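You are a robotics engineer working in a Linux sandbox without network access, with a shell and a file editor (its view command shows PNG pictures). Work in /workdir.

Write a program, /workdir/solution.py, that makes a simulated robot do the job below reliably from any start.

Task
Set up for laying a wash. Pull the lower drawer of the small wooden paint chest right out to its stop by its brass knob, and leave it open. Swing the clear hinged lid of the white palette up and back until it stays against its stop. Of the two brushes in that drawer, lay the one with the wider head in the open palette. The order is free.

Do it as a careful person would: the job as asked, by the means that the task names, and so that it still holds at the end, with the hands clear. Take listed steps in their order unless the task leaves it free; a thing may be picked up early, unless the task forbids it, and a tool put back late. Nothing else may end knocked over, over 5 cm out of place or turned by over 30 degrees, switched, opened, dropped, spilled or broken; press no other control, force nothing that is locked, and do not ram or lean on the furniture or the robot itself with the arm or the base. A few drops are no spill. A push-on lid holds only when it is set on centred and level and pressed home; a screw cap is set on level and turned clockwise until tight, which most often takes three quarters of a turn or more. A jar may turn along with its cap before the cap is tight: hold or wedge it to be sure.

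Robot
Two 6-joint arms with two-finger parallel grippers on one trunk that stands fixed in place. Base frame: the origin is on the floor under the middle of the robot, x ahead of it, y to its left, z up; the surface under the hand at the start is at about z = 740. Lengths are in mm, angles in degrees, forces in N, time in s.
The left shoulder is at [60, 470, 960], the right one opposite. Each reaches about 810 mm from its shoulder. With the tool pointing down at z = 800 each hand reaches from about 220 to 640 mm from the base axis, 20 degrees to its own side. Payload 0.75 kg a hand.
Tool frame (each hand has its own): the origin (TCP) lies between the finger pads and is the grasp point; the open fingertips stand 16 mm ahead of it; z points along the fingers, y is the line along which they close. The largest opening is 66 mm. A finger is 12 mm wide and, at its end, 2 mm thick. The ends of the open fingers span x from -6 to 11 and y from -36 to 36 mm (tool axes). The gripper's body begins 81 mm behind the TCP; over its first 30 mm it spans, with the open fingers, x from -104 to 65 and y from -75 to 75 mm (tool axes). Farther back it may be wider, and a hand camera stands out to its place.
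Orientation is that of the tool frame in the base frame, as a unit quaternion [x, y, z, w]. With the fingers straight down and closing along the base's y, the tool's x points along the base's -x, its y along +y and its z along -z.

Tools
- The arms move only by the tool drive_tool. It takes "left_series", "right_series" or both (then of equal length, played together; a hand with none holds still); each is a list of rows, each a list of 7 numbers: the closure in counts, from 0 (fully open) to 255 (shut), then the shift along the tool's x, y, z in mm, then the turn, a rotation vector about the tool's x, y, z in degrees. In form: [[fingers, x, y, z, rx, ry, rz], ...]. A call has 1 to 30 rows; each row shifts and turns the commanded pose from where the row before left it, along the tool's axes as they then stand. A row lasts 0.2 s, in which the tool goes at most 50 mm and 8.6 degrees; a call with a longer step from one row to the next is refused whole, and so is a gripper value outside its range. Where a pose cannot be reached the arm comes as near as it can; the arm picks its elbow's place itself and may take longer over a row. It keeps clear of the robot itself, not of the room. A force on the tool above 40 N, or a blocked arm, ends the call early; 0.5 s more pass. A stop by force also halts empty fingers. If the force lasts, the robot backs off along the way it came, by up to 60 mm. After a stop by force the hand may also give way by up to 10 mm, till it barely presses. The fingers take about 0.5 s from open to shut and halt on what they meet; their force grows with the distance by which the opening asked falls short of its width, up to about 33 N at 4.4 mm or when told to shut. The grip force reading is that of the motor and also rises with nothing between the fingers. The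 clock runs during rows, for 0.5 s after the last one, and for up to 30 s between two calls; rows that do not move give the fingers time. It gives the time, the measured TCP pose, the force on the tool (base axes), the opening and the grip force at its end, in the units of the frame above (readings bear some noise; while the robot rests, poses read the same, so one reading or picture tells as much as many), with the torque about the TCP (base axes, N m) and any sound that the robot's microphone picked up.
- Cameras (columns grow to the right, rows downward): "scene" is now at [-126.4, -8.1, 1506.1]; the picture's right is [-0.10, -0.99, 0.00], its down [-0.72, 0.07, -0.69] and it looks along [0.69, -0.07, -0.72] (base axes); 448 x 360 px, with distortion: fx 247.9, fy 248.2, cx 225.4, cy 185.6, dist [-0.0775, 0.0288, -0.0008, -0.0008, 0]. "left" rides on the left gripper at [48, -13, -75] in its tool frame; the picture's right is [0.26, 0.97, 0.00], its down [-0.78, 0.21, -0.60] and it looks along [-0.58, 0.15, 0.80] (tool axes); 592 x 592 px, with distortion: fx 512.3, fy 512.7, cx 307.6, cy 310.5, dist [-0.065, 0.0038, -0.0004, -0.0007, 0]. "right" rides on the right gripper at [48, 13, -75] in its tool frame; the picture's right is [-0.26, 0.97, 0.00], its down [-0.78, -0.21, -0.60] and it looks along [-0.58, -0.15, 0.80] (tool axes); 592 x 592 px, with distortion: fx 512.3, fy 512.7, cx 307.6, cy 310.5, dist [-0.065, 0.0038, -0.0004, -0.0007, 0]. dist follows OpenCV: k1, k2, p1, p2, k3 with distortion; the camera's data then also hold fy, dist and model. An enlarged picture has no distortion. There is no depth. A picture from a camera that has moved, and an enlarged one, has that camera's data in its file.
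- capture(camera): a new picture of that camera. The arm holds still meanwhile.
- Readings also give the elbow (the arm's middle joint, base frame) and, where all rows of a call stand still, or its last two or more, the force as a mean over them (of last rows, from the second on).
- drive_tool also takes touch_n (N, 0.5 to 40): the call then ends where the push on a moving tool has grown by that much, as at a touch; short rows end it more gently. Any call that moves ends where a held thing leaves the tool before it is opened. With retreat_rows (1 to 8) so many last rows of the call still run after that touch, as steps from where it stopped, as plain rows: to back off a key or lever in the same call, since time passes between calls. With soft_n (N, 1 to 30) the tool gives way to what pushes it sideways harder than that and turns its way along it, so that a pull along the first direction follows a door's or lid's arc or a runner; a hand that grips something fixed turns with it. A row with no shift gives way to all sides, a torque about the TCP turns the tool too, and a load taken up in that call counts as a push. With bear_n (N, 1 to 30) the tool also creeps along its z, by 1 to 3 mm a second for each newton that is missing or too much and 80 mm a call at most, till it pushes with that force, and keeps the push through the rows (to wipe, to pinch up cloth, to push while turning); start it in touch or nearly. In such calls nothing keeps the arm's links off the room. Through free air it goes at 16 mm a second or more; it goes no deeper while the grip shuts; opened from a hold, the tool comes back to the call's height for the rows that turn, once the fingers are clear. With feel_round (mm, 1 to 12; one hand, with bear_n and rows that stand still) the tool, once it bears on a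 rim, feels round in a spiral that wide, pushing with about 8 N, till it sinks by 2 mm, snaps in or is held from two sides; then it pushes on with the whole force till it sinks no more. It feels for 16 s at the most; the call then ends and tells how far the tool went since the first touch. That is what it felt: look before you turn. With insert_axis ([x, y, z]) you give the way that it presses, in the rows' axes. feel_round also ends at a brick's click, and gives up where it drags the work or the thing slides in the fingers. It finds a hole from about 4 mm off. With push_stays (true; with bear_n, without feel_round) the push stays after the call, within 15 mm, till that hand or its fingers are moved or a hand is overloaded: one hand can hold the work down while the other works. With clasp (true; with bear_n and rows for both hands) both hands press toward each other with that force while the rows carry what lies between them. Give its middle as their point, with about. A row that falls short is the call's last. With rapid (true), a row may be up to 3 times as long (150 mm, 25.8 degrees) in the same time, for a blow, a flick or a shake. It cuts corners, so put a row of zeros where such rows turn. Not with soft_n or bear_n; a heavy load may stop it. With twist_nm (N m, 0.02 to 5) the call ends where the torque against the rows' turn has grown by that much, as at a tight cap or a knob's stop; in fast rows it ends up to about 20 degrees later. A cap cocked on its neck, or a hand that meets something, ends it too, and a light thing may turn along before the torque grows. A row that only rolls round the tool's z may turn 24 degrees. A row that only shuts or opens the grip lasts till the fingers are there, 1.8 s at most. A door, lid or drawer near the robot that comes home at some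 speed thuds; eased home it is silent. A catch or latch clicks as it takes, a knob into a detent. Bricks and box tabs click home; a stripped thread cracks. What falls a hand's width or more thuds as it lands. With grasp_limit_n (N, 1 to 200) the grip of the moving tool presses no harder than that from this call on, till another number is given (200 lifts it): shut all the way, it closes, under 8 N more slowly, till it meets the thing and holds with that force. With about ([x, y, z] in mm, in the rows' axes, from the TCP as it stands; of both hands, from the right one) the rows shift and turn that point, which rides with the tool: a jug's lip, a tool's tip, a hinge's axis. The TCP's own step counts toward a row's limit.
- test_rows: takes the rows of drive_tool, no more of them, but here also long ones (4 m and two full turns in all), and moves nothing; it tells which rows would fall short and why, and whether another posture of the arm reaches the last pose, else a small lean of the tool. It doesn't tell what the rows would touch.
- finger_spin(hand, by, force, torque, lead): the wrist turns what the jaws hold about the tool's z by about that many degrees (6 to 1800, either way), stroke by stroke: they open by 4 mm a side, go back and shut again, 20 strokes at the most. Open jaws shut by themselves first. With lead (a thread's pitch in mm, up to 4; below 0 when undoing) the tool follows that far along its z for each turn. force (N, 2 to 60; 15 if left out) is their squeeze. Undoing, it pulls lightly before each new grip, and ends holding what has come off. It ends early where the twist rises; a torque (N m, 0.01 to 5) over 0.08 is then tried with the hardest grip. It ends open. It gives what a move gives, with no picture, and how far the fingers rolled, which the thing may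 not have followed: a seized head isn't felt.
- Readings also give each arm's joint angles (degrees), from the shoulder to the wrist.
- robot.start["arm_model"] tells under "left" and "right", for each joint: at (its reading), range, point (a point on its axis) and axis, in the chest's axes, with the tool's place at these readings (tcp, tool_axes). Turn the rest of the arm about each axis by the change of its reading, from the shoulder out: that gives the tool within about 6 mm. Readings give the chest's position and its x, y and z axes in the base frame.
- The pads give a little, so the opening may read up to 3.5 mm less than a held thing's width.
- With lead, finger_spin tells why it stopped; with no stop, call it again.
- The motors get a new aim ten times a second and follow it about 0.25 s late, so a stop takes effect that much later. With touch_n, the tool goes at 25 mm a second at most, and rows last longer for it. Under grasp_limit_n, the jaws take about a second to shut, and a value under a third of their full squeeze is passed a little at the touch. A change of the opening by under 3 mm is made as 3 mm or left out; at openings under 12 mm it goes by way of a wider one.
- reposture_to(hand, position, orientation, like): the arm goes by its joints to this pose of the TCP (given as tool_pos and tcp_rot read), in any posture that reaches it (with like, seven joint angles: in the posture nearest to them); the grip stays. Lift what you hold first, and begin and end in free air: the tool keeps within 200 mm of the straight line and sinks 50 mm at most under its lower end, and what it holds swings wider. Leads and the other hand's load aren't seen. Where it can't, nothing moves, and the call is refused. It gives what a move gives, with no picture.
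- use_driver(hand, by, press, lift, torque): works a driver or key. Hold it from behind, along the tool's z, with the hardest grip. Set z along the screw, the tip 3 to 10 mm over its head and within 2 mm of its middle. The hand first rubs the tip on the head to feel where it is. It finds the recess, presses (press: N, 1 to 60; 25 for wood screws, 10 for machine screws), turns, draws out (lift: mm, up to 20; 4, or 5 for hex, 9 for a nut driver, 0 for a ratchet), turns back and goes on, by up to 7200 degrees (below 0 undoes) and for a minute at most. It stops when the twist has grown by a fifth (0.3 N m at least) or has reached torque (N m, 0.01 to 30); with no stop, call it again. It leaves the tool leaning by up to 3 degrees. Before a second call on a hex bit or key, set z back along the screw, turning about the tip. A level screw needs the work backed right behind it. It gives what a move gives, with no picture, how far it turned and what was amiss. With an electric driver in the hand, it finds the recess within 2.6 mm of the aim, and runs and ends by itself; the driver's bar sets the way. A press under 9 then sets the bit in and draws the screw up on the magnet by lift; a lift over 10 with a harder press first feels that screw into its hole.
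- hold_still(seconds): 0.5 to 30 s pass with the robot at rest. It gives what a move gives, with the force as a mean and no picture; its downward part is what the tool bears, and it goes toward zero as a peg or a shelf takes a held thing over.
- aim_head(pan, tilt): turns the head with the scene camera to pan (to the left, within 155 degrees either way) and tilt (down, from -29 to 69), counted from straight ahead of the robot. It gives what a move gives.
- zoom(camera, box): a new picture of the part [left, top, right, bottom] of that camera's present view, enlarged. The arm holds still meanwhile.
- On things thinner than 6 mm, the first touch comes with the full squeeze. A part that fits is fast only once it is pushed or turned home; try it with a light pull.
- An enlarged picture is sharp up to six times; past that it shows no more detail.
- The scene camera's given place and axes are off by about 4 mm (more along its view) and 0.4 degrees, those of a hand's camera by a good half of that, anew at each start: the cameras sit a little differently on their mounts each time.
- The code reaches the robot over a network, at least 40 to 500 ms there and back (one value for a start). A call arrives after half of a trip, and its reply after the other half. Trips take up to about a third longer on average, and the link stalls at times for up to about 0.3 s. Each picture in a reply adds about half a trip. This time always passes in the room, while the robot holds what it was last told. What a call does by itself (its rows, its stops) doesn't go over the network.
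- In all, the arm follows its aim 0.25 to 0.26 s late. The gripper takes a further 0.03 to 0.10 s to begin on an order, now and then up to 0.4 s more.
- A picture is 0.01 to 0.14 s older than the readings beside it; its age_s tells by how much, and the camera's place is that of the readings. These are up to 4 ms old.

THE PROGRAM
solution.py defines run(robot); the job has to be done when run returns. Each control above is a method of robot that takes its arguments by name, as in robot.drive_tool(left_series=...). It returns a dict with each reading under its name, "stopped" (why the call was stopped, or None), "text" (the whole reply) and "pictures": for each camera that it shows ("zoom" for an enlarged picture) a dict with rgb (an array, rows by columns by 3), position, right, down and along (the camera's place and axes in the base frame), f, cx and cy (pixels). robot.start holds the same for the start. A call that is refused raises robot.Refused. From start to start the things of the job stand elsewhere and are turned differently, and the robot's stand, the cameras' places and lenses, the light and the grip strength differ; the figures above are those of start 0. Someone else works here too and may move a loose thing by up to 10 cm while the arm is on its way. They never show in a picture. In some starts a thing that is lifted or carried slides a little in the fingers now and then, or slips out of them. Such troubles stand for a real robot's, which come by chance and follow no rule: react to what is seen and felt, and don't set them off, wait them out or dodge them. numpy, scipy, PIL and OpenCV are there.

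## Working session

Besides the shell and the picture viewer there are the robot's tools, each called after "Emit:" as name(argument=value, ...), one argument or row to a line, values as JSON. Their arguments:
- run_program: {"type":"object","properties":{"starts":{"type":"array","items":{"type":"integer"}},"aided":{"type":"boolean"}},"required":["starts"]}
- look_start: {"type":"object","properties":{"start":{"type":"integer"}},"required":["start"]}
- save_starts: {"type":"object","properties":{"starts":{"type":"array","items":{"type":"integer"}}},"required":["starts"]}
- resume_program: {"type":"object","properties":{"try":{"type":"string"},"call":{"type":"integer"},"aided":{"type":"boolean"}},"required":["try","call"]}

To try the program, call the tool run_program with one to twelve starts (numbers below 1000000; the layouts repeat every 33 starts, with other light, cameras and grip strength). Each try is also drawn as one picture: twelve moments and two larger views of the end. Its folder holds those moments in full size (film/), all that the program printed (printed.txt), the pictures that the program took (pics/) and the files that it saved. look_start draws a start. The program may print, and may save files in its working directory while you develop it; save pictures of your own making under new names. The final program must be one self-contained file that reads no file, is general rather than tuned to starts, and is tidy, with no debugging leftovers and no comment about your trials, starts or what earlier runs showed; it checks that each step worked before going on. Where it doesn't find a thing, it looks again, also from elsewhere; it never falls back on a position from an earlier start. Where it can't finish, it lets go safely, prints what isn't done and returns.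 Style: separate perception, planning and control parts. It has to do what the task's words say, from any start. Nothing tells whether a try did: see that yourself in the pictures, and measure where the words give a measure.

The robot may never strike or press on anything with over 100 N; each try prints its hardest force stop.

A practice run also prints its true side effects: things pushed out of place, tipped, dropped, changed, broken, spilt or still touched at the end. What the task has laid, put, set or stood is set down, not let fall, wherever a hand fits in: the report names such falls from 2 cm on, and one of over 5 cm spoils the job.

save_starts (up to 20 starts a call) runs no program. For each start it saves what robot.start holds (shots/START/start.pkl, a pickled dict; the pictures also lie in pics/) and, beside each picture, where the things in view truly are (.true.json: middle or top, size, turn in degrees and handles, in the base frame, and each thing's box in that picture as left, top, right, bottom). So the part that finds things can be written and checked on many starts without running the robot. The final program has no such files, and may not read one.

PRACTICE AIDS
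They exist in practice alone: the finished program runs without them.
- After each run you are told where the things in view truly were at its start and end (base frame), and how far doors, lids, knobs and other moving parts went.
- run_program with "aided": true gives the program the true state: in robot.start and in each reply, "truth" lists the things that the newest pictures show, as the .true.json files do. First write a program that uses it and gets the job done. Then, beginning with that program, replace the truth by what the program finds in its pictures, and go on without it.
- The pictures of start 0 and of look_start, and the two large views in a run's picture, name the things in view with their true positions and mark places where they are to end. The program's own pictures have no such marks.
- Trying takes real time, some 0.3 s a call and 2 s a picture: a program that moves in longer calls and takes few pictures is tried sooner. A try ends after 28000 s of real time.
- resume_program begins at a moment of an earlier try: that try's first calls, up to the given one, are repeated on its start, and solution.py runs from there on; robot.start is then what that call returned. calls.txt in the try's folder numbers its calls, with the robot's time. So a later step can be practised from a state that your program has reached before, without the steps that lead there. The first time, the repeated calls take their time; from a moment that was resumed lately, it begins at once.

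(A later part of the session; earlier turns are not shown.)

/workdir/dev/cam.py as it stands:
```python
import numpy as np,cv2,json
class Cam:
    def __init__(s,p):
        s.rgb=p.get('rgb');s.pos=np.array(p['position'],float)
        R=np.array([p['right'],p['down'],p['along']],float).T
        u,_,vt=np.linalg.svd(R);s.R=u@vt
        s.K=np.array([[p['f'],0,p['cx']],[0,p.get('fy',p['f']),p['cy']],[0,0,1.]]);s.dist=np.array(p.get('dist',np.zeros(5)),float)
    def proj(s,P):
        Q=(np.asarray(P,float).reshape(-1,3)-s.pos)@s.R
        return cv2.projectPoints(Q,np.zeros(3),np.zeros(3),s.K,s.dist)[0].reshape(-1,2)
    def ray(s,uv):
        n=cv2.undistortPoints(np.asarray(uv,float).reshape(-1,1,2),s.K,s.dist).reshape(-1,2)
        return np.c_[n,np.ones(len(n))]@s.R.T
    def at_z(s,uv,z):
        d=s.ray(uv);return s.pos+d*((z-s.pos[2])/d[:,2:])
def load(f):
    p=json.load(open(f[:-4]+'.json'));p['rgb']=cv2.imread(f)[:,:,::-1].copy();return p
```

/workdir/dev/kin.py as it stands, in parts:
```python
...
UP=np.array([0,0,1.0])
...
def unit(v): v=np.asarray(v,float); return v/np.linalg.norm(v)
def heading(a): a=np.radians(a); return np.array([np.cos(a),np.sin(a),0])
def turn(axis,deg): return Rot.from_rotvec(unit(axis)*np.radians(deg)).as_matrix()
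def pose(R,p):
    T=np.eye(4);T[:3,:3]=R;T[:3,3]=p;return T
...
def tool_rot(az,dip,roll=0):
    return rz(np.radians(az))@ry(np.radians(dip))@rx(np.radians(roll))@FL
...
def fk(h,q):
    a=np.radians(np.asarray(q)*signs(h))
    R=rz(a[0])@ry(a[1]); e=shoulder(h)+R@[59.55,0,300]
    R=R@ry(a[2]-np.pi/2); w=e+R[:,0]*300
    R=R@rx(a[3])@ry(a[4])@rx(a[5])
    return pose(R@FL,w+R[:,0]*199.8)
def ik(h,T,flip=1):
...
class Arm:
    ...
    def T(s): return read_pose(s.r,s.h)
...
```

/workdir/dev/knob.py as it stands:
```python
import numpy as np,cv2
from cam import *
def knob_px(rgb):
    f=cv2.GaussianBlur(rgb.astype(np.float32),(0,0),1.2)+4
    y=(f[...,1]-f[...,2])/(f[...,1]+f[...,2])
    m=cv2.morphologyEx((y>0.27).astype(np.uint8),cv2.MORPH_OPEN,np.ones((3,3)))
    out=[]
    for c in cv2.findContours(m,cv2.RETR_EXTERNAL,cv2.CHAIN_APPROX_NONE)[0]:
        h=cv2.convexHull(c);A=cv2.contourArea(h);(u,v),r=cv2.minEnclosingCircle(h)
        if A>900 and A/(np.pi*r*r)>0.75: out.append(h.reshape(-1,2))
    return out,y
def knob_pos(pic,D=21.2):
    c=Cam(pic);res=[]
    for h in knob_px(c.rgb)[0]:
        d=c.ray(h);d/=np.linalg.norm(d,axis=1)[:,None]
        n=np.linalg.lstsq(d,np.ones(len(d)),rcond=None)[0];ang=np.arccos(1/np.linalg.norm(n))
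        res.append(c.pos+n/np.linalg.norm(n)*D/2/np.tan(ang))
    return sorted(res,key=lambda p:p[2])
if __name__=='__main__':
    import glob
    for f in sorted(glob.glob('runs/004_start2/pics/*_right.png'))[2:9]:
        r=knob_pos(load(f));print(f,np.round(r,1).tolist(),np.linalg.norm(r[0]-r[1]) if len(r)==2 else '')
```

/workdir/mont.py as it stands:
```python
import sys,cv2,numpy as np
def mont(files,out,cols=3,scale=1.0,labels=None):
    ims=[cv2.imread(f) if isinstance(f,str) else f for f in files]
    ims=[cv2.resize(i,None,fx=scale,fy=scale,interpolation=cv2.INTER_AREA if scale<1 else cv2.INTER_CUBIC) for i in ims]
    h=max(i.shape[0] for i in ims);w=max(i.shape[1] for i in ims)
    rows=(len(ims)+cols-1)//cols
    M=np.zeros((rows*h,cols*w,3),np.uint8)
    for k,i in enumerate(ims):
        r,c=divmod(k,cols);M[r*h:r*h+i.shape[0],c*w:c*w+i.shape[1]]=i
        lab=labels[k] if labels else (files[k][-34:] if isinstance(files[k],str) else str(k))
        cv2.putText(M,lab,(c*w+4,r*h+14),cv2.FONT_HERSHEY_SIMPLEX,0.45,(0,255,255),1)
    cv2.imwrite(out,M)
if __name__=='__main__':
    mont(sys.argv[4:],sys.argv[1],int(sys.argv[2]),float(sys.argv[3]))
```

```bash
cd /workdir
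cat > dev/ctl.py <<'E'
from kin import *
def lag(h,q,s):
    a=np.radians(q);e=(59.55*np.cos(a[1])+300*np.sin(a[1]))/300;cf=np.sin(a[1]+a[2])
    sag=np.array([0,e+.75*cf,.45*cf,0,0,0])
    band=np.array([.12,.1+abs(.45*e+.72*cf),.1+.5*cf,.1,.2,.1])
    return sag-s*band
class Arm2(Arm):
    def __init__(s,robot,h):
        super().__init__(robot,h);s.s=np.zeros(6);s.aim=s.q
    def log(s,tag):
        r=s.r;h=s.h
        extra=[l for l in r['text'].split('\n') if not l.startswith(('left_','right_','clock','chest','head','left joints','right joints'))]
        print(f"{tag} t={r['clock']} p={r[h+'_tool_pos']} e={np.round(s.T[:3,3]-fk(h,s.aim)[:3,3],1)} F={r[h+'_contact_force']} w={r[h+'_gripper_width']} q={np.round(s.q).astype(int)}",extra or '')
    def play(s,qs,free=True,grip=None,tag='go',**kw):
        if grip is not None: s.grip=grip
        A=fk(s.h,s.aim-lag(s.h,s.aim,s.s));rows=[];prev=s.aim
        for q in qs:
            s.s=np.clip(s.s+(q-prev)/0.06,-1,1);prev=q
            B=fk(s.h,q-lag(s.h,q,s.s))
            rv=Rot.from_matrix(A[:3,:3].T@B[:3,:3]).as_rotvec(); d=B[:3,3]-A[:3,3]
            n=int(max(1,np.ceil(np.linalg.norm(d)/48),np.ceil(np.degrees(np.linalg.norm(rv))/8.4)))
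            for k in range(n):
                R=A[:3,:3]@Rot.from_rotvec(rv*k/n).as_matrix()
                rows.append([s.grip]+(R.T@d/n).tolist()+np.degrees(rv/n).tolist())
            A=B
        s.aim=prev
        for k in range(0,len(rows),30):
            s.r=s.robot.drive_tool(**{s.h+'_series':rows[k:k+30]},**kw)
            if s.r['stopped']: break
        s.log(tag)
        if s.r['stopped']:
            s.s=np.array([0,1.,1,0,0,0]);s.aim=s.q;return False
        if free: s.aim=s.q
        return True
    def ease(s,n):
        t=np.linspace(0,1,n+1)[1:];return 1-(1-t)**1.6
    def jump(s,T,flip=1):
        q=ik(s.h,T,flip);n=int(abs(q-s.aim).max()/4)+3
        return s.play([s.aim+(q-s.aim)*t for t in s.ease(n)],tag='jump %s'%np.round(q))
    def line(s,T,step=20,**kw):
        A=fk(s.h,s.aim);rv=Rot.from_matrix(A[:3,:3].T@T[:3,:3]).as_rotvec();d=T[:3,3]-A[:3,3]
        n=int(max(np.linalg.norm(d)/step,np.degrees(np.linalg.norm(rv))/4))+3
        return s.play([ik(s.h,pose(A[:3,:3]@Rot.from_rotvec(rv*t).as_matrix(),A[:3,3]+d*t),np.sign(s.aim[4])) for t in s.ease(n)],**kw)
    def reach(s,T,n=4,tol=1.5,step=15):
        for i in range(n):
            s.line(T,step)
            if np.linalg.norm(T[:3,3]-s.T[:3,3])<tol: break
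    def fingers(s,g,**kw): s.play([s.aim],grip=g,tag='grip',**kw)
E
cat > solution.py <<'E'
import sys;sys.path.insert(0,'/workdir/dev')
from ctl import *
from knob import *
def run(robot):
    tr={t['name']:t for t in robot.start['truth']}
    k=np.array(tr['lower paint drawer']['handles'][0]);out=unit(tr['lower paint drawer']['axis']);az=np.degrees(np.arctan2(-out[1],-out[0]))
    k0=k
    a=Arm2(robot,'right')
    R=tool_rot(az,28)
    a.jump(pose(R,k+out*100+UP*170),-1)
    def see():
        r=knob_pos(robot.capture(camera='right')['pictures']['right']);print('knob',np.round(r[0]-k0,1),'in tool',np.round((r[0]-a.T[:3,3])@a.T[:3,:3],1));return r[0]
    a.line(pose(R,k-R[:,2]*80));k=see()
    a.line(pose(R,k-R[:,2]*20),10);k=see()
    a.reach(pose(R,k-R[:,2]*1));k=see()
    a.fingers(255);robot.capture(camera='right')
    p0=a.T[:3,3].copy()
    for i in range(1,8):
        if not a.line(pose(R,p0+out*25*i),7,free=False): break
    robot.capture(camera='right')
    a.line(a.T)
    a.fingers(0);robot.capture(camera='right')
    a.line(pose(R,a.T[:3,3]-R[:,2]*30))
    a.line(pose(R,a.T[:3,3]+UP*200))
    a.jump(pose(tool_rot(az,100),k+out*140+UP*180),1);print(robot.capture(camera='right')['truth'])
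    a.jump(pose(tool_rot(0,90),[330,-600,1050]),1)
    c=Cam(robot.capture(camera='scene')['pictures']['scene']);u,v=c.proj(k+out*60)[0]
    robot.zoom(camera='scene',box=[u-50,v-40,u+50,v+40])
    print('.'*1500)
E
```

```text
(no output)
```

Emit:
run_program(
  starts=[2],
  aided=true,
)

```text
start 2: the program ran to its end; ended at 49 s after 29 calls; force stops 0; side effects: none; picture: runs/008_start2/film.png
truly, at the start (base frame, mm): lower paint drawer middle [784.0, -241.0, 769.0], slid to 0.0 (shut 0.0, open 155.0); palette lid middle [386.0, 110.0, 784.0], turned to -0.0 degrees (shut 0.0, open 109.0); palette middle [389.0, 111.0, 756.0], turned -172.0 degrees
truly, at the end (base frame, mm): lower paint drawer middle [614.0, -257.0, 769.0], slid to 155.0 (shut 0.0, open 155.0); palette lid middle [386.0, 110.0, 784.0], turned to -0.0 degrees (shut 0.0, open 109.0); wide wash brush middle [596.0, -258.0, 762.0], turned -85.0 degrees; palette middle [389.0, 111.0, 756.0], turned -172.0 degrees
truly, parts that move: lower paint drawer slides from 0 (shut) to 155 (open) mm: 0 at the start, 0 to 155 on the way, 155 at the end; palette lid turns from 0 (shut) to 109 (open) degrees: -0 at the start, -0 to -0 on the way, -0 at the end; upper paint drawer slides from 0 (shut) to 155 (open) mm: 0 at the start, 0 to 0 on the way, 0 at the end
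62.0], 'size': [209.0, 30.0, 11.0], 'yaw': -85.0, 'tilt': 0, 'foot_top_z': [756.0, 768.0]}, {'name': 'palette', 'centre': [389.0, 111.0, 756.0], 'size': [214.0, 312.0, 33.0], 'yaw': -172.0, 'tilt': 0, 'foot_top_z': [740.0, 773.0]}, {'name': 'foliage brush', 'centre': [646.0, -254.0, 761.0], 'size': [200.0, 12.0, 9.0], 'yaw': -85.0, 'tilt': 1, 'foot_top_z': [755.0, 767.0]}, {'name': 'test board', 'centre': [789.0, -240.0, 890.0], 'size': [245.0, 385.0, 4.0], 'yaw': -175.0, 'tilt': 0, 'foot_top_z': [888.0, 892.0]}, {'name': 'upper paint drawer', 'centre': [768.0, -243.0, 835.0], 'handles': [[661.0, -253.0, 847.0]], 'moves': 'slides', 'axis': [-1.0, -0.09, 0.0], 'now': 0.0, 'shut_open': [0.0, 155.0]}, {'name': 'paint chest', 'centre': [801.0, -241.0, 814.0], 'size': [244.0, 390.0, 149.0], 'yaw': -175.0, 'tilt': 0, 'foot_top_z': [740.0, 888.0]}]
jump [-26. -11. 104.   0.  87. -26.] t=48.7 p=[327.6, -600.3, 1051.3] e=[-2.4 -0.3  1.3] F=[13.1, -5.4, 6.3] w=66.0 q=[-26 -11 104   0  88 -26] 
.........................................................................................................................................................................................................................................................................................................................................................................................................................................................................................................................................................................................................................................................................................................................................................................................................................................................................................................................................................................................................................................................................................................................................................................................................................................................................................................................................................................................................................................................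...................................................................................................
```

```bash
cd /workdir; d=$(ls -d runs/* | tail -1); grep -v '^\.' $d/printed.txt; python3 mont.py v/a.png 3 1 $(ls $d/pics/*_right.png | tail -5) $d/pics/*zoom.png
```

```text
jump [ 30.  19. 108.  75. -23. -61.] t=8.0 p=[575.9, -259.0, 946.7] e=[-1.4 -1.  -4.3] F=[-2.3, -2.0, 3.7] w=66.0 q=[ 30  19 108  76 -23 -62] 
go t=10.4 p=[609.2, -255.1, 820.0] e=[2.6 0.5 1.4] F=[-11.7, -6.1, 6.5] w=66.0 q=[ 28  40 102  45 -30 -30] 
knob [-1.6 -8.7  1.6] in tool [ 2.3 -8.9 75.6]
go t=12.8 p=[657.8, -260.0, 792.8] e=[-0.   0.1  0.8] F=[-15.7, -6.5, 7.2] w=66.0 q=[ 25  49  89  43 -26 -30] 
knob [-2.6 -7.7  1.4] in tool [ 1.5  0.9 19.6]
go t=14.3 p=[673.1, -258.4, 783.4] e=[-0.4 -0.6  0.5] F=[-15.7, -6.0, 7.3] w=66.0 q=[ 24  52  84  46 -25 -34] 
knob [-3.2 -7.4  1.3] in tool [0.6 0.9 1.2]
grip t=15.7 p=[673.4, -258.5, 783.2] e=[ 0.2 -0.6 -0.8] F=[-13.6, -5.5, 7.0] w=20.4 q=[ 24  53  84  46 -25 -34] 
go t=17.6 p=[650.2, -260.6, 783.1] e=[ 1.7 -0.1 -0.1] F=[20.4, 6.4, -11.8] w=19.4 q=[ 26  50  91  44 -28 -31] 
go t=19.5 p=[625.7, -262.2, 783.6] e=[2.1 0.3 0.4] F=[19.5, 7.9, -11.1] w=19.2 q=[ 26  47  97  41 -31 -26] 
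go t=21.3 p=[601.9, -264.2, 783.6] e=[3.3 0.3 0.4] F=[19.1, 8.5, -10.5] w=19.2 q=[ 28  45 103  39 -34 -22] 
go t=23.1 p=[575.6, -266.3, 783.7] e=[1.9 0.2 0.5] F=[18.4, 7.6, -12.1] w=19.2 q=[ 29  42 109  38 -37 -20] 
go t=24.9 p=[551.9, -267.9, 783.7] e=[3.1 0.6 0.5] F=[16.6, 7.5, -11.1] w=19.2 q=[ 31  41 114  38 -41 -17] 
go t=26.7 p=[526.1, -269.9, 783.8] e=[2.2 0.6 0.6] F=[15.9, 8.3, -11.8] w=19.2 q=[ 33  39 120  38 -44 -15] 
go t=28.5 p=[504.5, -273.8, 783.9] e=[ 5.5 -1.3  0.7] F=[23.1, 8.0, -13.7] w=19.2 q=[ 35  38 124  38 -47 -13] 
go t=29.8 p=[504.5, -274.0, 783.7] e=[ 0.  -0.2 -0.2] F=[-4.0, -5.1, 5.6] w=19.2 q=[ 35  38 124  38 -47 -13] 
grip t=30.8 p=[504.3, -273.9, 783.6] e=[0.  0.3 0.2] F=[-5.7, -5.5, 6.8] w=66.0 q=[ 35  38 124  39 -47 -13] 
go t=32.4 p=[477.7, -275.3, 794.1] e=[-0.2  0.7 -3.6] F=[8.3, 4.6, -10.7] w=66.0 q=[ 37  34 130  40 -48 -13] 
go t=35.6 p=[475.5, -274.6, 997.6] e=[-2.2  0.7  3.5] F=[-0.7, 2.2, -8.3] w=66.0 q=[ 37  -1 126  84 -28 -67] 
jump [ 22.  43.  43.   3. 104.  18.] t=44.1 p=[537.1, -269.9, 965.0] e=[ 2.8 -1.3  2.7] F=[-27.3, -10.4, -7.7] w=66.0 q=[ 22  43  42   3 104  18] 
[{'name': 'lower paint drawer', 'centre': [614.0, -257.0, 769.0], 'handles': [[507.0, -266.0, 781.0]], 'moves': 'slides', 'axis': [-1.0, -0.09, 0.0], 'now': 155.0, 'shut_open': [0.0, 155.0]}, {'name': 'palette lid', 'centre': [386.0, 110.0, 784.0], 'handles': [[269.0, 93.0, 780.0]], 'moves': 'turns', 'axis': [-0.15, 0.99, 0.0], 'pivot': [501.0, 127.0, 753.0], 'now': -0.0, 'shut_open': [0.0, 109.0]}, {'name': 'wide wash brush', 'centre': [596.0, -258.0, 762.0], 'size': [209.0, 30.0, 11.0], 'yaw': -85.0, 'tilt': 0, 'foot_top_z': [756.0, 768.0]}, {'name': 'palette', 'centre': [389.0, 111.0, 756.0], 'size': [214.0, 312.0, 33.0], 'yaw': -172.0, 'tilt': 0, 'foot_top_z':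 [740.0, 773.0]}, {'name': 'foliage brush', 'centre': [646.0, -254.0, 761.0], 'size': [200.0, 12.0, 9.0], 'yaw': -85.0, 'tilt': 1, 'foot_top_z': [755.0, 767.0]}, {'name': 'test board', 'centre': [789.0, -240.0, 890.0], 'size': [245.0, 385.0, 4.0], 'yaw': -175.0, 'tilt': 0, 'foot_top_z': [888.0, 892.0]}, {'name': 'upper paint drawer', 'centre': [768.0, -243.0, 835.0], 'handles': [[661.0, -253.0, 847.0]], 'moves': 'slides', 'axis': [-1.0, -0.09, 0.0], 'now': 0.0, 'shut_open': [0.0, 155.0]}, {'name': 'paint chest', 'centre': [801.0, -241.0, 814.0], 'size': [244.0, 390.0, 149.0], 'yaw': -175.0, 'tilt': 0, 'foot_top_z': [740.0, 888.0]}]
jump [-26. -11. 104.   0.  87. -26.] t=48.7 p=[327.6, -600.3, 1051.3] e=[-2.4 -0.3  1.3] F=[13.1, -5.4, 6.3] w=66.0 q=[-26 -11 104   0  88 -26] 
```

View /workdir/v/a.png

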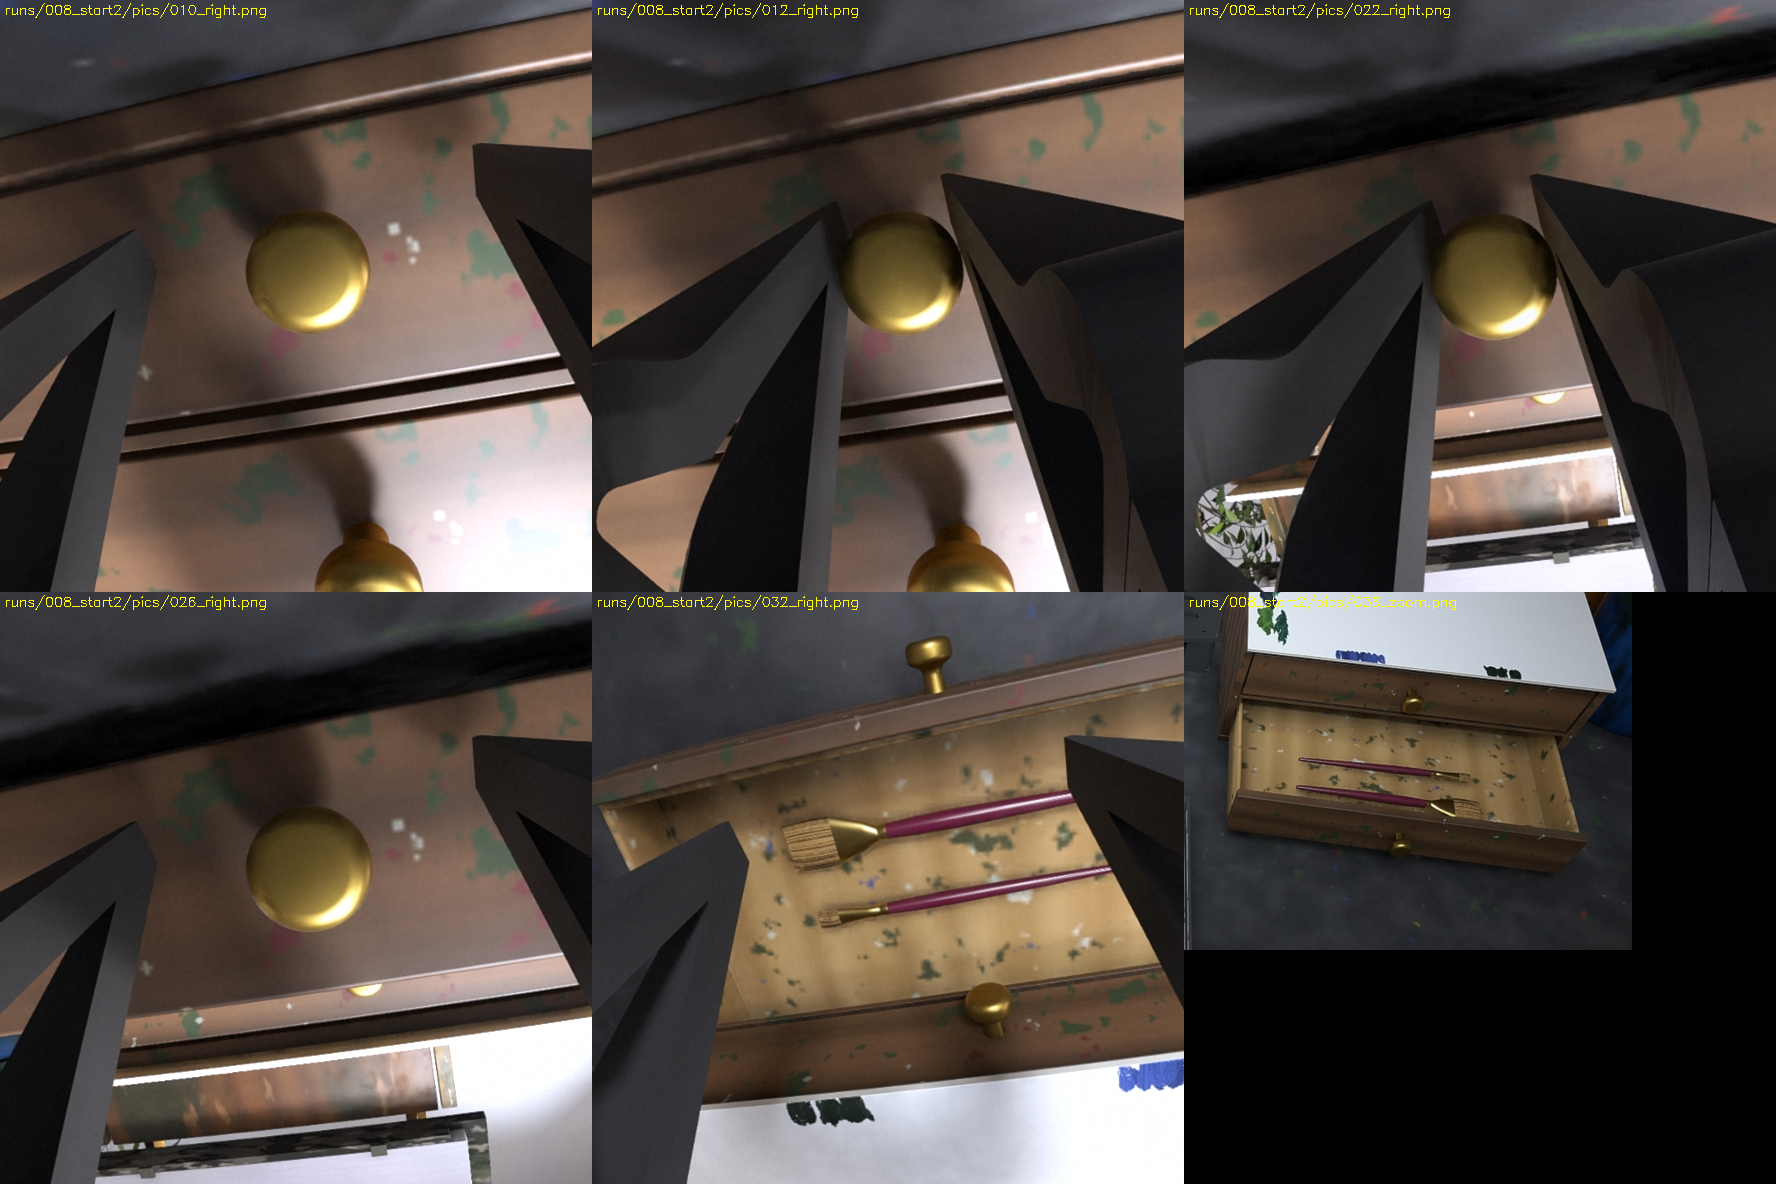

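```bash
cd /workdir
cat > solution.py <<'E'
import sys;sys.path.insert(0,'/workdir/dev')
from ctl import *
from cam import *
def run(robot):
    tr={t['name']:t for t in robot.start['truth']}
    L=tr['palette lid'];piv=np.array(L['pivot']);hd=np.array(L['handles'][0]);out=unit((hd-piv)*[1,1,0]);az=np.degrees(np.arctan2(-out[1],-out[0]))
    b=Arm2(robot,'left');b.jump(pose(tool_rot(0,90),[330,600,1080]),1)
    a=Arm2(robot,'right')
    c=Cam(robot.start['pictures']['scene']);u,v=c.proj(hd)[0]
    def st():
        r=robot.capture(camera='right');print([(t['name'],t['centre'],t.get('now'),t.get('tilt')) for t in r['truth'] if 'palette' in t['name']])
    R=tool_rot(az,25)
    a.jump(pose(R,hd+out*70+UP*200),-1)
    a.line(pose(R,hd+out*40+UP*5));st()
    a.line(pose(R,hd+out*40+UP*50));st()
    R=tool_rot(az,20,90)
    def tip(p,R): return pose(R,p-R@[0,-33*np.sign(R[2,1]),16])
    a.jump(tip(hd+out*40+UP*40,R),-1)
    a.reach(tip(hd+out*30-UP*16,R));st()
    a.reach(tip(hd-out*6-UP*16,R));st()
    robot.zoom(camera='scene',box=[u-37,v-30,u+37,v+30])
    ax=np.cross(out,UP)
    a.line(tip(hd-out*6+UP*5,R),5);st()
    for th in (6,15,30,45,60,70,80,90):
        p=piv+turn(ax,th)@(hd-out*min(6+th,25)-piv)
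        a.line(tip(p,tool_rot(az,20+th*.1,90)),10);st()
    robot.zoom(camera='scene',box=[u-80,v-70,u+40,v+26])
    print('.'*1500)
E
```

```text
(no output)
```

Emit:
run_program(
  starts=[16],
  aided=true,
)

```text
start 16: the program ran to its end; ended at 53 s after 34 calls; force stops 0; side effects: palette tipped; palette was pushed out of place; palette lid is still touched; lower drawer was not taken as far as it goes; picture: runs/009_start16/film.png
truly, at the start (base frame, mm): lower paint drawer middle [784.0, -241.0, 769.0], slid to 0.0 (shut 0.0, open 155.0); palette lid middle [403.0, 29.0, 784.0], turned to -0.0 degrees (shut 0.0, open 109.0); palette middle [404.0, 32.0, 756.0], turned -110.0 degrees
truly, at the end (base frame, mm): lower paint drawer middle [784.0, -241.0, 769.0], slid to 0.0 (shut 0.0, open 155.0); palette lid middle [436.0, 125.0, 858.0], turned to 0.0 degrees (shut 0.0, open 109.0); palette middle [427.0, 104.0, 842.0], turned -111.0 degrees
truly, parts that move: lower paint drawer slides from 0 (shut) to 155 (open) mm: 0 at the start, 0 to 0 on the way, 0 at the end; palette lid turns from 0 (shut) to 109 (open) degrees: -0 at the start, -0 to -0 on the way, 0 at the end; upper paint drawer slides from 0 (shut) to 155 (open) mm: 0 at the start, 0 to 0 on the way, 0 at the end
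  28  87 -94 -17 176] ['right hand out of reach, approached as far as the arm can: row 1 (row 1: joint 6 at its end (1 is at the shoulder); short by 11.0 mm and 1.0 degrees)']
[('palette lid', [434.0, 122.0, 858.0], 0.0, None), ('palette', [426.0, 101.0, 841.0], None, 58)]
go t=50.6 p=[416.8, 63.5, 990.1] e=[-23.3 -66.6 -10.2] F=[-8.9, -14.1, 3.6] w=66.0 q=[ 51  28  86 -93 -17 174] ['right hand out of reach, approached as far as the arm can: row 1 (row 1: joint 6 at its end (1 is at the shoulder); short by 8.0 mm and 1.0 degrees)']
[('palette lid', [435.0, 123.0, 858.0], 0.0, None), ('palette', [426.0, 103.0, 841.0], None, 59)]
go t=51.9 p=[418.5, 68.9, 988.9] e=[-34.4 -96.4  -9.8] F=[-10.5, -15.4, 3.0] w=66.0 q=[ 51  29  85 -93 -17 175] ['right hand out of reach, approached as far as the arm can: row 1 (row 1: joint 6 at its end (1 is at the shoulder); short by 8.0 mm and 1.0 degrees)']
[('palette lid', [436.0, 125.0, 858.0], 0.0, None), ('palette', [427.0, 104.0, 842.0], None, 60)]
.........................................................................................................................................................................................................................................................................................................................................................................................................................................................................................................................................................................................................................................................................................................................................................................................................................................................................................................................................................................................................................................................................................................................................................................................................................................................................................................................................................................................................................................................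...................................................................................................
```

```bash
cd /workdir; d=$(ls -d runs/* | tail -1); grep -v '^\.' $d/printed.txt | head -22; python3 mont.py v/a.png 4 0.75 $(ls $d/pics/*_right.png | sed -n 2,7p) $d/pics/*zoom.png
```

```text
jump [-26. -11.  99.   0.  93. -26.] t=5.8 p=[329.7, 599.2, 1079.7] e=[-0.3 -0.8 -0.3] F=[13.9, 5.7, 7.5] w=66.0 q=[-25 -11  99   0  93 -25] 
jump [ 35.  -4. 135. -71. -33.  52.] t=14.3 p=[339.5, -148.7, 975.3] e=[ 0.4 -0.9 -4.7] F=[9.7, 6.8, -4.1] w=66.0 q=[ 35  -3 135 -71 -33  51] 
go t=17.5 p=[347.6, -119.6, 786.5] e=[-1.7 -0.   1.5] F=[-6.9, -4.8, 10.1] w=66.0 q=[ 38  37 131 -36 -55   8] 
[('palette lid', [403.0, 29.0, 784.0], -0.0, None), ('palette', [404.0, 32.0, 756.0], None, 0)]
go t=19.5 p=[349.4, -118.9, 827.0] e=[ 0.1  0.7 -3. ] F=[7.4, 7.1, -12.7] w=66.0 q=[ 38  28 133 -39 -50  13] 
[('palette lid', [403.0, 29.0, 784.0], -0.0, None), ('palette', [404.0, 32.0, 756.0], None, 0)]
jump [ 37.  25. 135. -39. -54. 103.] t=25.6 p=[349.6, -122.8, 858.3] e=[1.6 0.3 1.8] F=[7.3, 7.2, -9.3] w=66.0 q=[ 37  25 135 -39 -54 103] 
go t=27.7 p=[349.9, -114.5, 802.5] e=[-1.6 -0.8  2. ] F=[-5.7, -5.4, 9.4] w=66.0 q=[ 38  37 132 -35 -60  98] 
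go t=29.0 p=[351.1, -114.3, 800.8] e=[-0.4 -0.6  0.3] F=[-6.2, -6.4, 9.7] w=66.0 q=[ 38  37 131 -34 -61  97] 
[('palette lid', [403.0, 29.0, 784.0], -0.0, None), ('palette', [404.0, 32.0, 756.0], None, 0)]
go t=31.1 p=[365.2, -79.8, 801.3] e=[1.4 0.1 0.8] F=[-6.8, -8.8, 7.7] w=66.0 q=[ 42  39 124 -33 -56  99] 
go t=32.4 p=[364.7, -79.6, 799.5] e=[ 0.9  0.3 -1. ] F=[4.7, 2.6, 1.7] w=66.0 q=[ 42  39 124 -32 -55 100] 
[('palette lid', [403.0, 29.0, 784.0], -0.0, None), ('palette', [404.0, 32.0, 756.0], None, 0)]
go t=35.3 p=[361.8, -81.3, 813.3] e=[-2.  -1.4 -8.2] F=[8.3, 6.8, -18.1] w=66.0 q=[ 42  36 125 -34 -53 102] 
[('palette lid', [402.0, 27.0, 790.0], 0.0, None), ('palette', [403.0, 29.0, 762.0], None, 3)]
go t=37.4 p=[365.6, -73.4, 838.0] e=[-1.7 -3.3 -1.6] F=[-3.9, -5.9, -12.0] w=66.0 q=[ 43  31 125 -35 -48 104] 
[('palette lid', [404.0, 34.0, 801.0], 0.0, None), ('palette', [404.0, 32.0, 773.0], None, 9)]
go t=39.6 p=[375.6, -51.6, 872.2] e=[ 1.5 -0.1  1.4] F=[-2.4, -4.2, -13.1] w=66.0 q=[ 44  27 121 -38 -41 110] 
[('palette lid', [412.0, 52.0, 817.0], 0.0, None), ('palette', [410.0, 47.0, 789.0], None, 18)]
go t=42.5 p=[385.9, -21.6, 917.8] e=[ 0.8 -0.4  0.2] F=[0.3, -3.0, -13.0] w=66.0 q=[ 46  23 113 -47 -31 123] 
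[('palette lid', [417.0, 74.0, 836.0], 0.0, None), ('palette', [413.0, 62.0, 811.0], None, 32)]
go t=45.2 p=[398.6, 17.0, 962.0] e=[-0.1  0.8  5.4] F=[-7.0, -12.6, 0.5] w=66.0 q=[ 49  23 101 -68 -21 147] 
```

View /workdir/v/a.png

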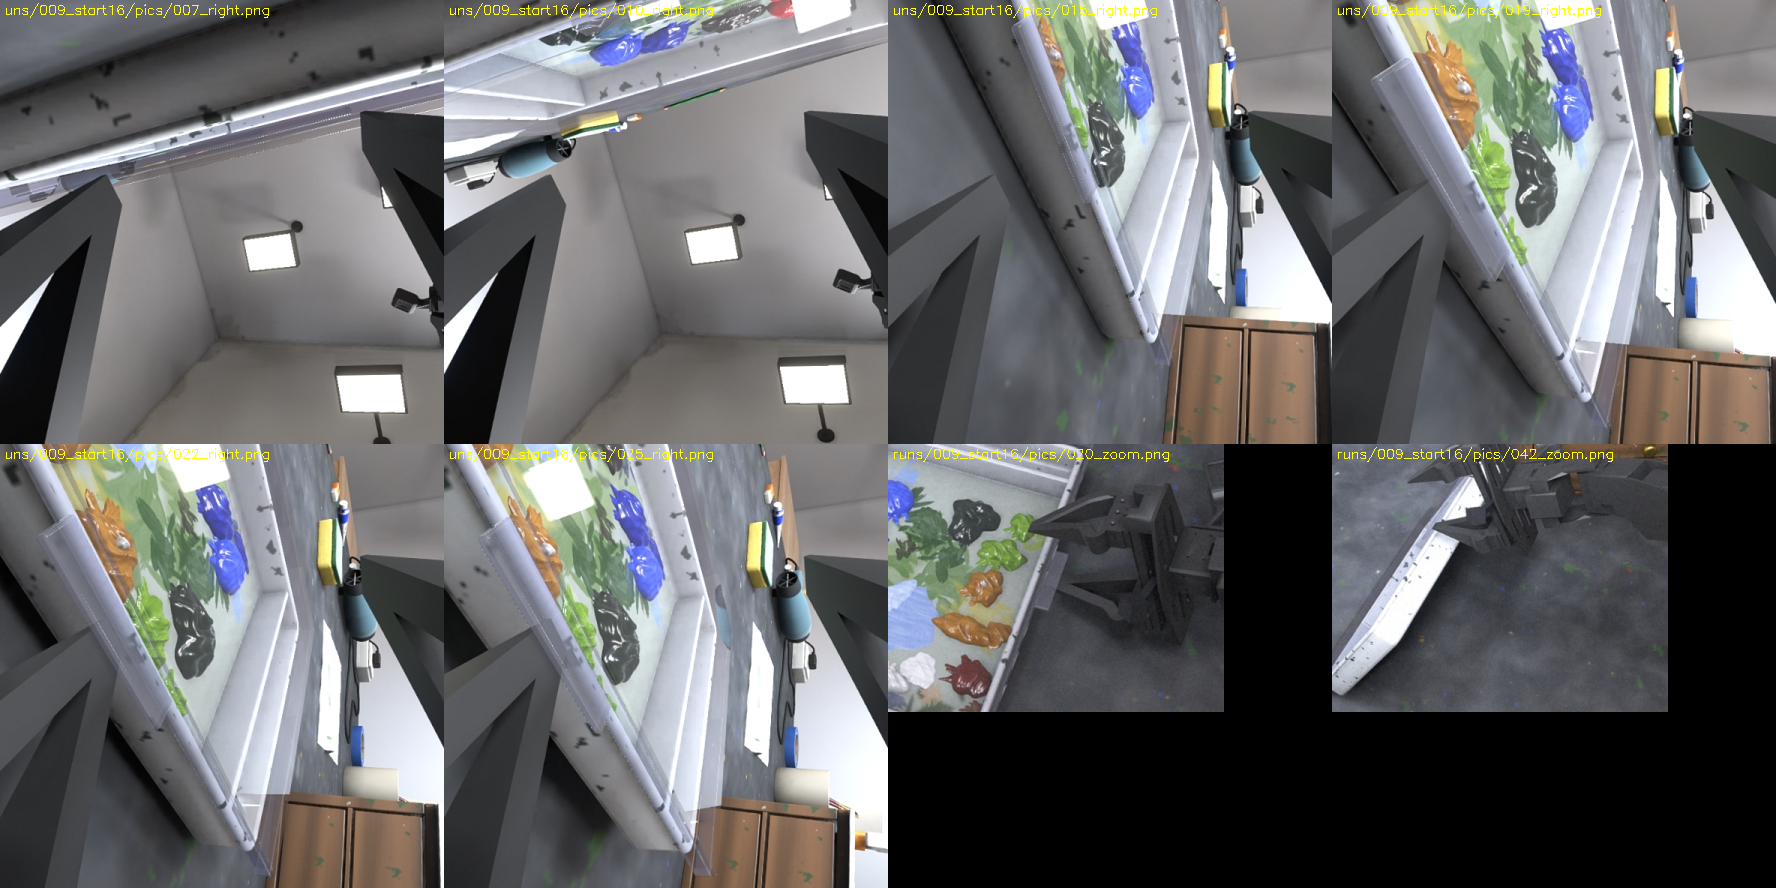

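```bash
cd /workdir
d=runs/009_start16/pics; python3 - <<E
import cv2,numpy as np
from mont import mont
ims=[]
for f,b in (('019',(0,40,300,400)),('022',(0,80,300,440)),('025',(0,60,300,420))):
    i=cv2.imread('$d/%s_right.png'%f)[b[1]:b[3],b[0]:b[2]];ims.append((255*(i/255.)**.7).astype(np.uint8))
mont(ims,'v/a.png',3,2)
E
```

```text
(no output)
```

View /workdir/v/a.png

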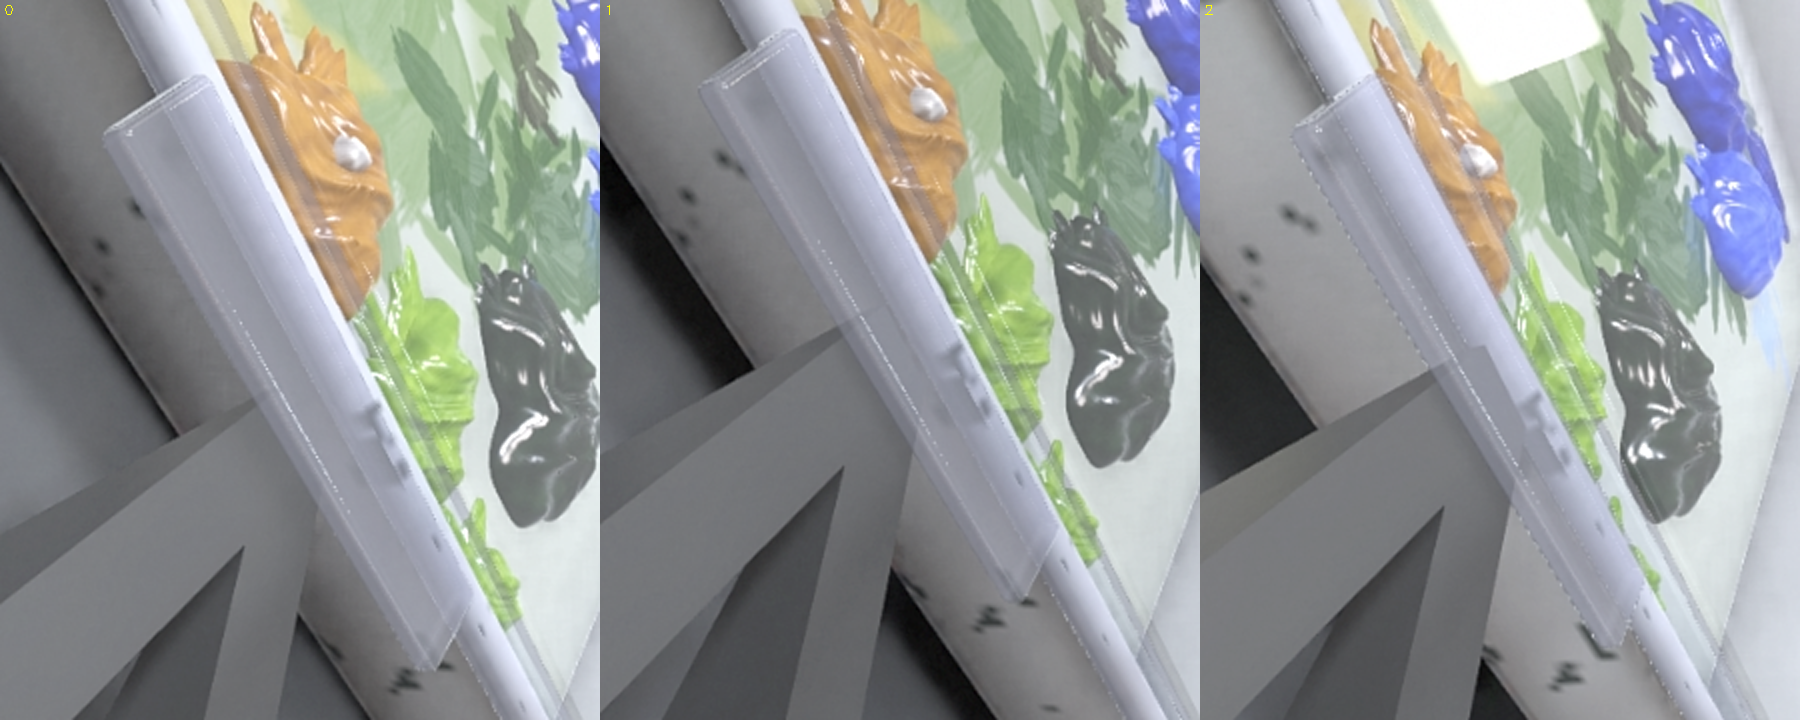

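```bash
cd /workdir; cat > solution.py <<'E'
import sys;sys.path.insert(0,'/workdir/dev')
from ctl import *
from cam import *
Arm2.log=lambda s,t:None
def run(robot):
    tr={t['name']:t for t in robot.start['truth']}
    L=tr['palette lid'];piv=np.array(L['pivot']);hd=np.array(L['handles'][0]);out=unit((hd-piv)*[1,1,0]);az=np.degrees(np.arctan2(-out[1],-out[0]))
    b=Arm2(robot,'left');b.jump(pose(tool_rot(0,90),[330,600,1080]),1)
    a=Arm2(robot,'right')
    def st(tag):
        r=robot.capture(camera='right');print(tag,a.r['right_tool_pos'],a.r['right_contact_force'],[(t['centre'],t.get('now'),t.get('tilt')) for t in r['truth'] if 'palette' in t['name']])
    R=tool_rot(az,20,90)
    def tip(p,R): return pose(R,p-R@[0,-33*np.sign(R[2,1]),16])
    a.jump(tip(hd+out*30+UP*150,R),-1)
    for d in (10,6,2,-2,-6):
        a.reach(tip(hd+out*25-UP*18,R))
        a.reach(tip(hd+out*d-UP*18,R))
        a.line(tip(hd+out*(d-3)+UP*18,R),5);st(d)
        a.line(tip(hd+out*d-UP*18,R),5)
E
```

```text
(no output)
```

Emit:
run_program(
  starts=[16,17,3],
  aided=true,
)

```text
start 16: the program ran to its end; ended at 77 s after 41 calls; force stops 0; side effects: palette lid is still touched; lower drawer was not taken as far as it goes; picture: runs/010_start16/film.png
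truly, at the start (base frame, mm): lower paint drawer middle [784.0, -241.0, 769.0], slid to 0.0 (shut 0.0, open 155.0); palette lid middle [403.0, 29.0, 784.0], turned to -0.0 degrees (shut 0.0, open 109.0); palette middle [404.0, 32.0, 756.0], turned -110.0 degrees
truly, at the end (base frame, mm): lower paint drawer middle [784.0, -241.0, 769.0], slid to 0.0 (shut 0.0, open 155.0); palette lid middle [407.0, 34.0, 784.0], turned to 0.0 degrees (shut 0.0, open 109.0); palette middle [408.0, 37.0, 757.0], turned -109.0 degrees; upper paint drawer middle [784.0, -241.0, 835.0], slid to 0.0 (shut 0.0, open 155.0)
truly, parts that move: lower paint drawer slides from 0 (shut) to 155 (open) mm: 0 at the start, 0 to 0 on the way, 0 at the end; palette lid turns from 0 (shut) to 109 (open) degrees: -0 at the start, -0 to -0 on the way, 0 at the end; upper paint drawer slides from 0 (shut) to 155 (open) mm: 0 at the start, 0 to 0 on the way, 0 at the end
10 [360.8, -89.8, 830.8] [7.1, 6.2, -13.5] [([403.0, 29.0, 784.0], -0.0, None), ([404.0, 32.0, 756.0], None, 0)]
6 [359.8, -87.9, 830.8] [5.7, 4.9, -13.0] [([403.0, 29.0, 784.0], -0.0, None), ([404.0, 32.0, 756.0], None, 0)]
2 [361.2, -85.6, 825.5] [8.0, 5.5, -16.8] [([403.0, 32.0, 794.0], 0.0, None), ([403.0, 32.0, 766.0], None, 5)]
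-2 [360.8, -82.3, 825.6] [9.5, 6.8, -16.3] [([404.0, 34.0, 794.0], 0.0, None), ([404.0, 35.0, 766.0], None, 5)]
-6 [363.3, -77.5, 826.3] [7.8, 7.6, -16.3] [([406.0, 36.0, 795.0], 0.0, None), ([406.0, 36.0, 767.0], None, 6)]

start 17: the program ran to its end; ended at 64 s after 37 calls; force stops 0; side effects: lower drawer was not taken as far as it goes; picture: runs/010_start17/film.png
truly, at the start (base frame, mm): lower paint drawer middle [784.0, -341.0, 769.0], slid to 0.0 (shut 0.0, open 155.0); palette lid middle [380.0, 41.0, 784.0], turned to -0.0 degrees (shut 0.0, open 109.0); palette middle [380.0, 44.0, 756.0], turned -93.0 degrees
truly, at the end (base frame, mm): lower paint drawer middle [784.0, -341.0, 769.0], slid to 0.0 (shut 0.0, open 155.0); palette lid middle [384.0, 45.0, 784.0], turned to -0.0 degrees (shut 0.0, open 109.0); palette middle [384.0, 48.0, 756.0], turned -92.0 degrees
truly, parts that move: lower paint drawer slides from 0 (shut) to 155 (open) mm: 0 at the start, 0 to 0 on the way, 0 at the end; palette lid turns from 0 (shut) to 109 (open) degrees: -0 at the start, -0 to -0 on the way, -0 at the end; upper paint drawer slides from 0 (shut) to 155 (open) mm: 0 at the start, 0 to 0 on the way, 0 at the end
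10 [369.5, -89.0, 823.8] [10.0, 5.9, -16.7] [([379.0, 41.0, 785.0], 0.0, None), ([380.0, 43.0, 757.0], None, 0)]
6 [370.1, -85.2, 823.5] [10.2, 6.4, -17.1] [([380.0, 41.0, 786.0], 0.0, None), ([380.0, 44.0, 758.0], None, 1)]
2 [370.1, -82.3, 823.4] [9.3, 6.4, -17.1] [([380.0, 41.0, 786.0], 0.0, None), ([380.0, 44.0, 758.0], None, 1)]
-2 [370.1, -77.6, 822.5] [10.8, 6.7, -16.6] [([381.0, 42.0, 786.0], 0.0, None), ([381.0, 45.0, 758.0], None, 1)]
-6 [369.4, -74.1, 821.7] [10.9, 6.1, -16.9] [([382.0, 43.0, 786.0], 0.0, None), ([382.0, 46.0, 758.0], None, 1)]

start 3: the program ran to its end; ended at 71 s after 41 calls; force stops 1, the hardest at 40 N; side effects: lower drawer was not taken as far as it goes; picture: runs/010_start3/film.png
truly, at the start (base frame, mm): lower paint drawer middle [734.0, -241.0, 769.0], slid to 0.0 (shut 0.0, open 155.0); palette lid middle [391.0, 177.0, 784.0], turned to -0.0 degrees (shut 0.0, open 109.0); palette middle [392.0, 180.0, 756.0], turned -113.0 degrees
truly, at the end (base frame, mm): lower paint drawer middle [734.0, -241.0, 769.0], slid to 0.0 (shut 0.0, open 155.0); palette lid middle [408.0, 173.0, 784.0], turned to -0.0 degrees (shut 0.0, open 109.0); palette middle [409.0, 176.0, 756.0], turned -119.0 degrees
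truly, parts that move: lower paint drawer slides from 0 (shut) to 155 (open) mm: 0 at the start, 0 to 0 on the way, 0 at the end; palette lid turns from 0 (shut) to 109 (open) degrees: -0 at the start, -0 to -0 on the way, -0 at the end; upper paint drawer slides from 0 (shut) to 155 (open) mm: 0 at the start, 0 to 0 on the way, 0 at the end
10 [339.6, 58.2, 828.0] [4.9, 7.7, -12.0] [([391.0, 177.0, 784.0], -0.0, None), ([392.0, 180.0, 756.0], None, 0)]
6 [341.0, 61.5, 829.7] [7.1, 11.2, -11.6] [([392.0, 179.0, 784.0], -0.0, None), ([393.0, 182.0, 756.0], None, 0)]
2 [341.6, 63.0, 820.8] [5.2, 11.6, -15.4] [([402.0, 159.0, 788.0], 0.0, None), ([403.0, 161.0, 761.0], None, 2)]
-2 [344.2, 66.6, 821.4] [8.3, 12.3, -15.5] [([404.0, 163.0, 789.0], 0.0, None), ([405.0, 165.0, 761.0], None, 2)]
-6 [344.7, 70.1, 821.2] [7.1, 12.3, -16.0] [([406.0, 168.0, 788.0], 0.0, None), ([407.0, 170.0, 760.0], None, 2)]
```

```bash
cd /workdir
cat > solution.py <<'E'
import sys;sys.path.insert(0,'/workdir/dev')
from ctl import *
from cam import *
def run(robot):
    tr={t['name']:t for t in robot.start['truth']}
    L=tr['palette lid'];piv=np.array(L['pivot']);hd=np.array(L['handles'][0]);out=unit((hd-piv)*[1,1,0]);az=np.degrees(np.arctan2(-out[1],-out[0]))
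    c=np.array(tr['palette']['centre'])*[1,1,0];side=np.cross(UP,out)
    b=Arm2(robot,'left');b.jump(pose(tool_rot(0,90),[330,600,1080]),1)
    a=Arm2(robot,'right');a.jump(pose(tool_rot(0,90),[330,-600,1080]),1)
    def view(a,p,az):
        R=tool_rot(az,40);p=p-heading(az)*45+UP*775
        a.jump(pose(R,p+UP*150),-1);a.reach(pose(R,p));robot.capture(camera=a.h)
        a.reach(pose(R,p+UP*25));robot.capture(camera=a.h);a.line(pose(R,p+UP*150))
    view(a,c+out*125,az)
    view(a,c+out*112-side*160,az-45)
    a.jump(pose(tool_rot(0,90),[330,-600,1080]),1)
    view(b,c-out*115+side*100,az+180+20)
    view(b,c-out*115-side*160,az+180+25)
    b.jump(pose(tool_rot(0,90),[330,600,1080]),1)
    cam=Cam(robot.start['pictures']['scene'])
    for p in (c+out*100-side*150,c-out*100-side*130):
        u,v=cam.proj(p+UP*770)[0];robot.zoom(camera='scene',box=[u-25,v-20,u+25,v+20])
    print('.'*2500)
E
```

```text
(no output)
```

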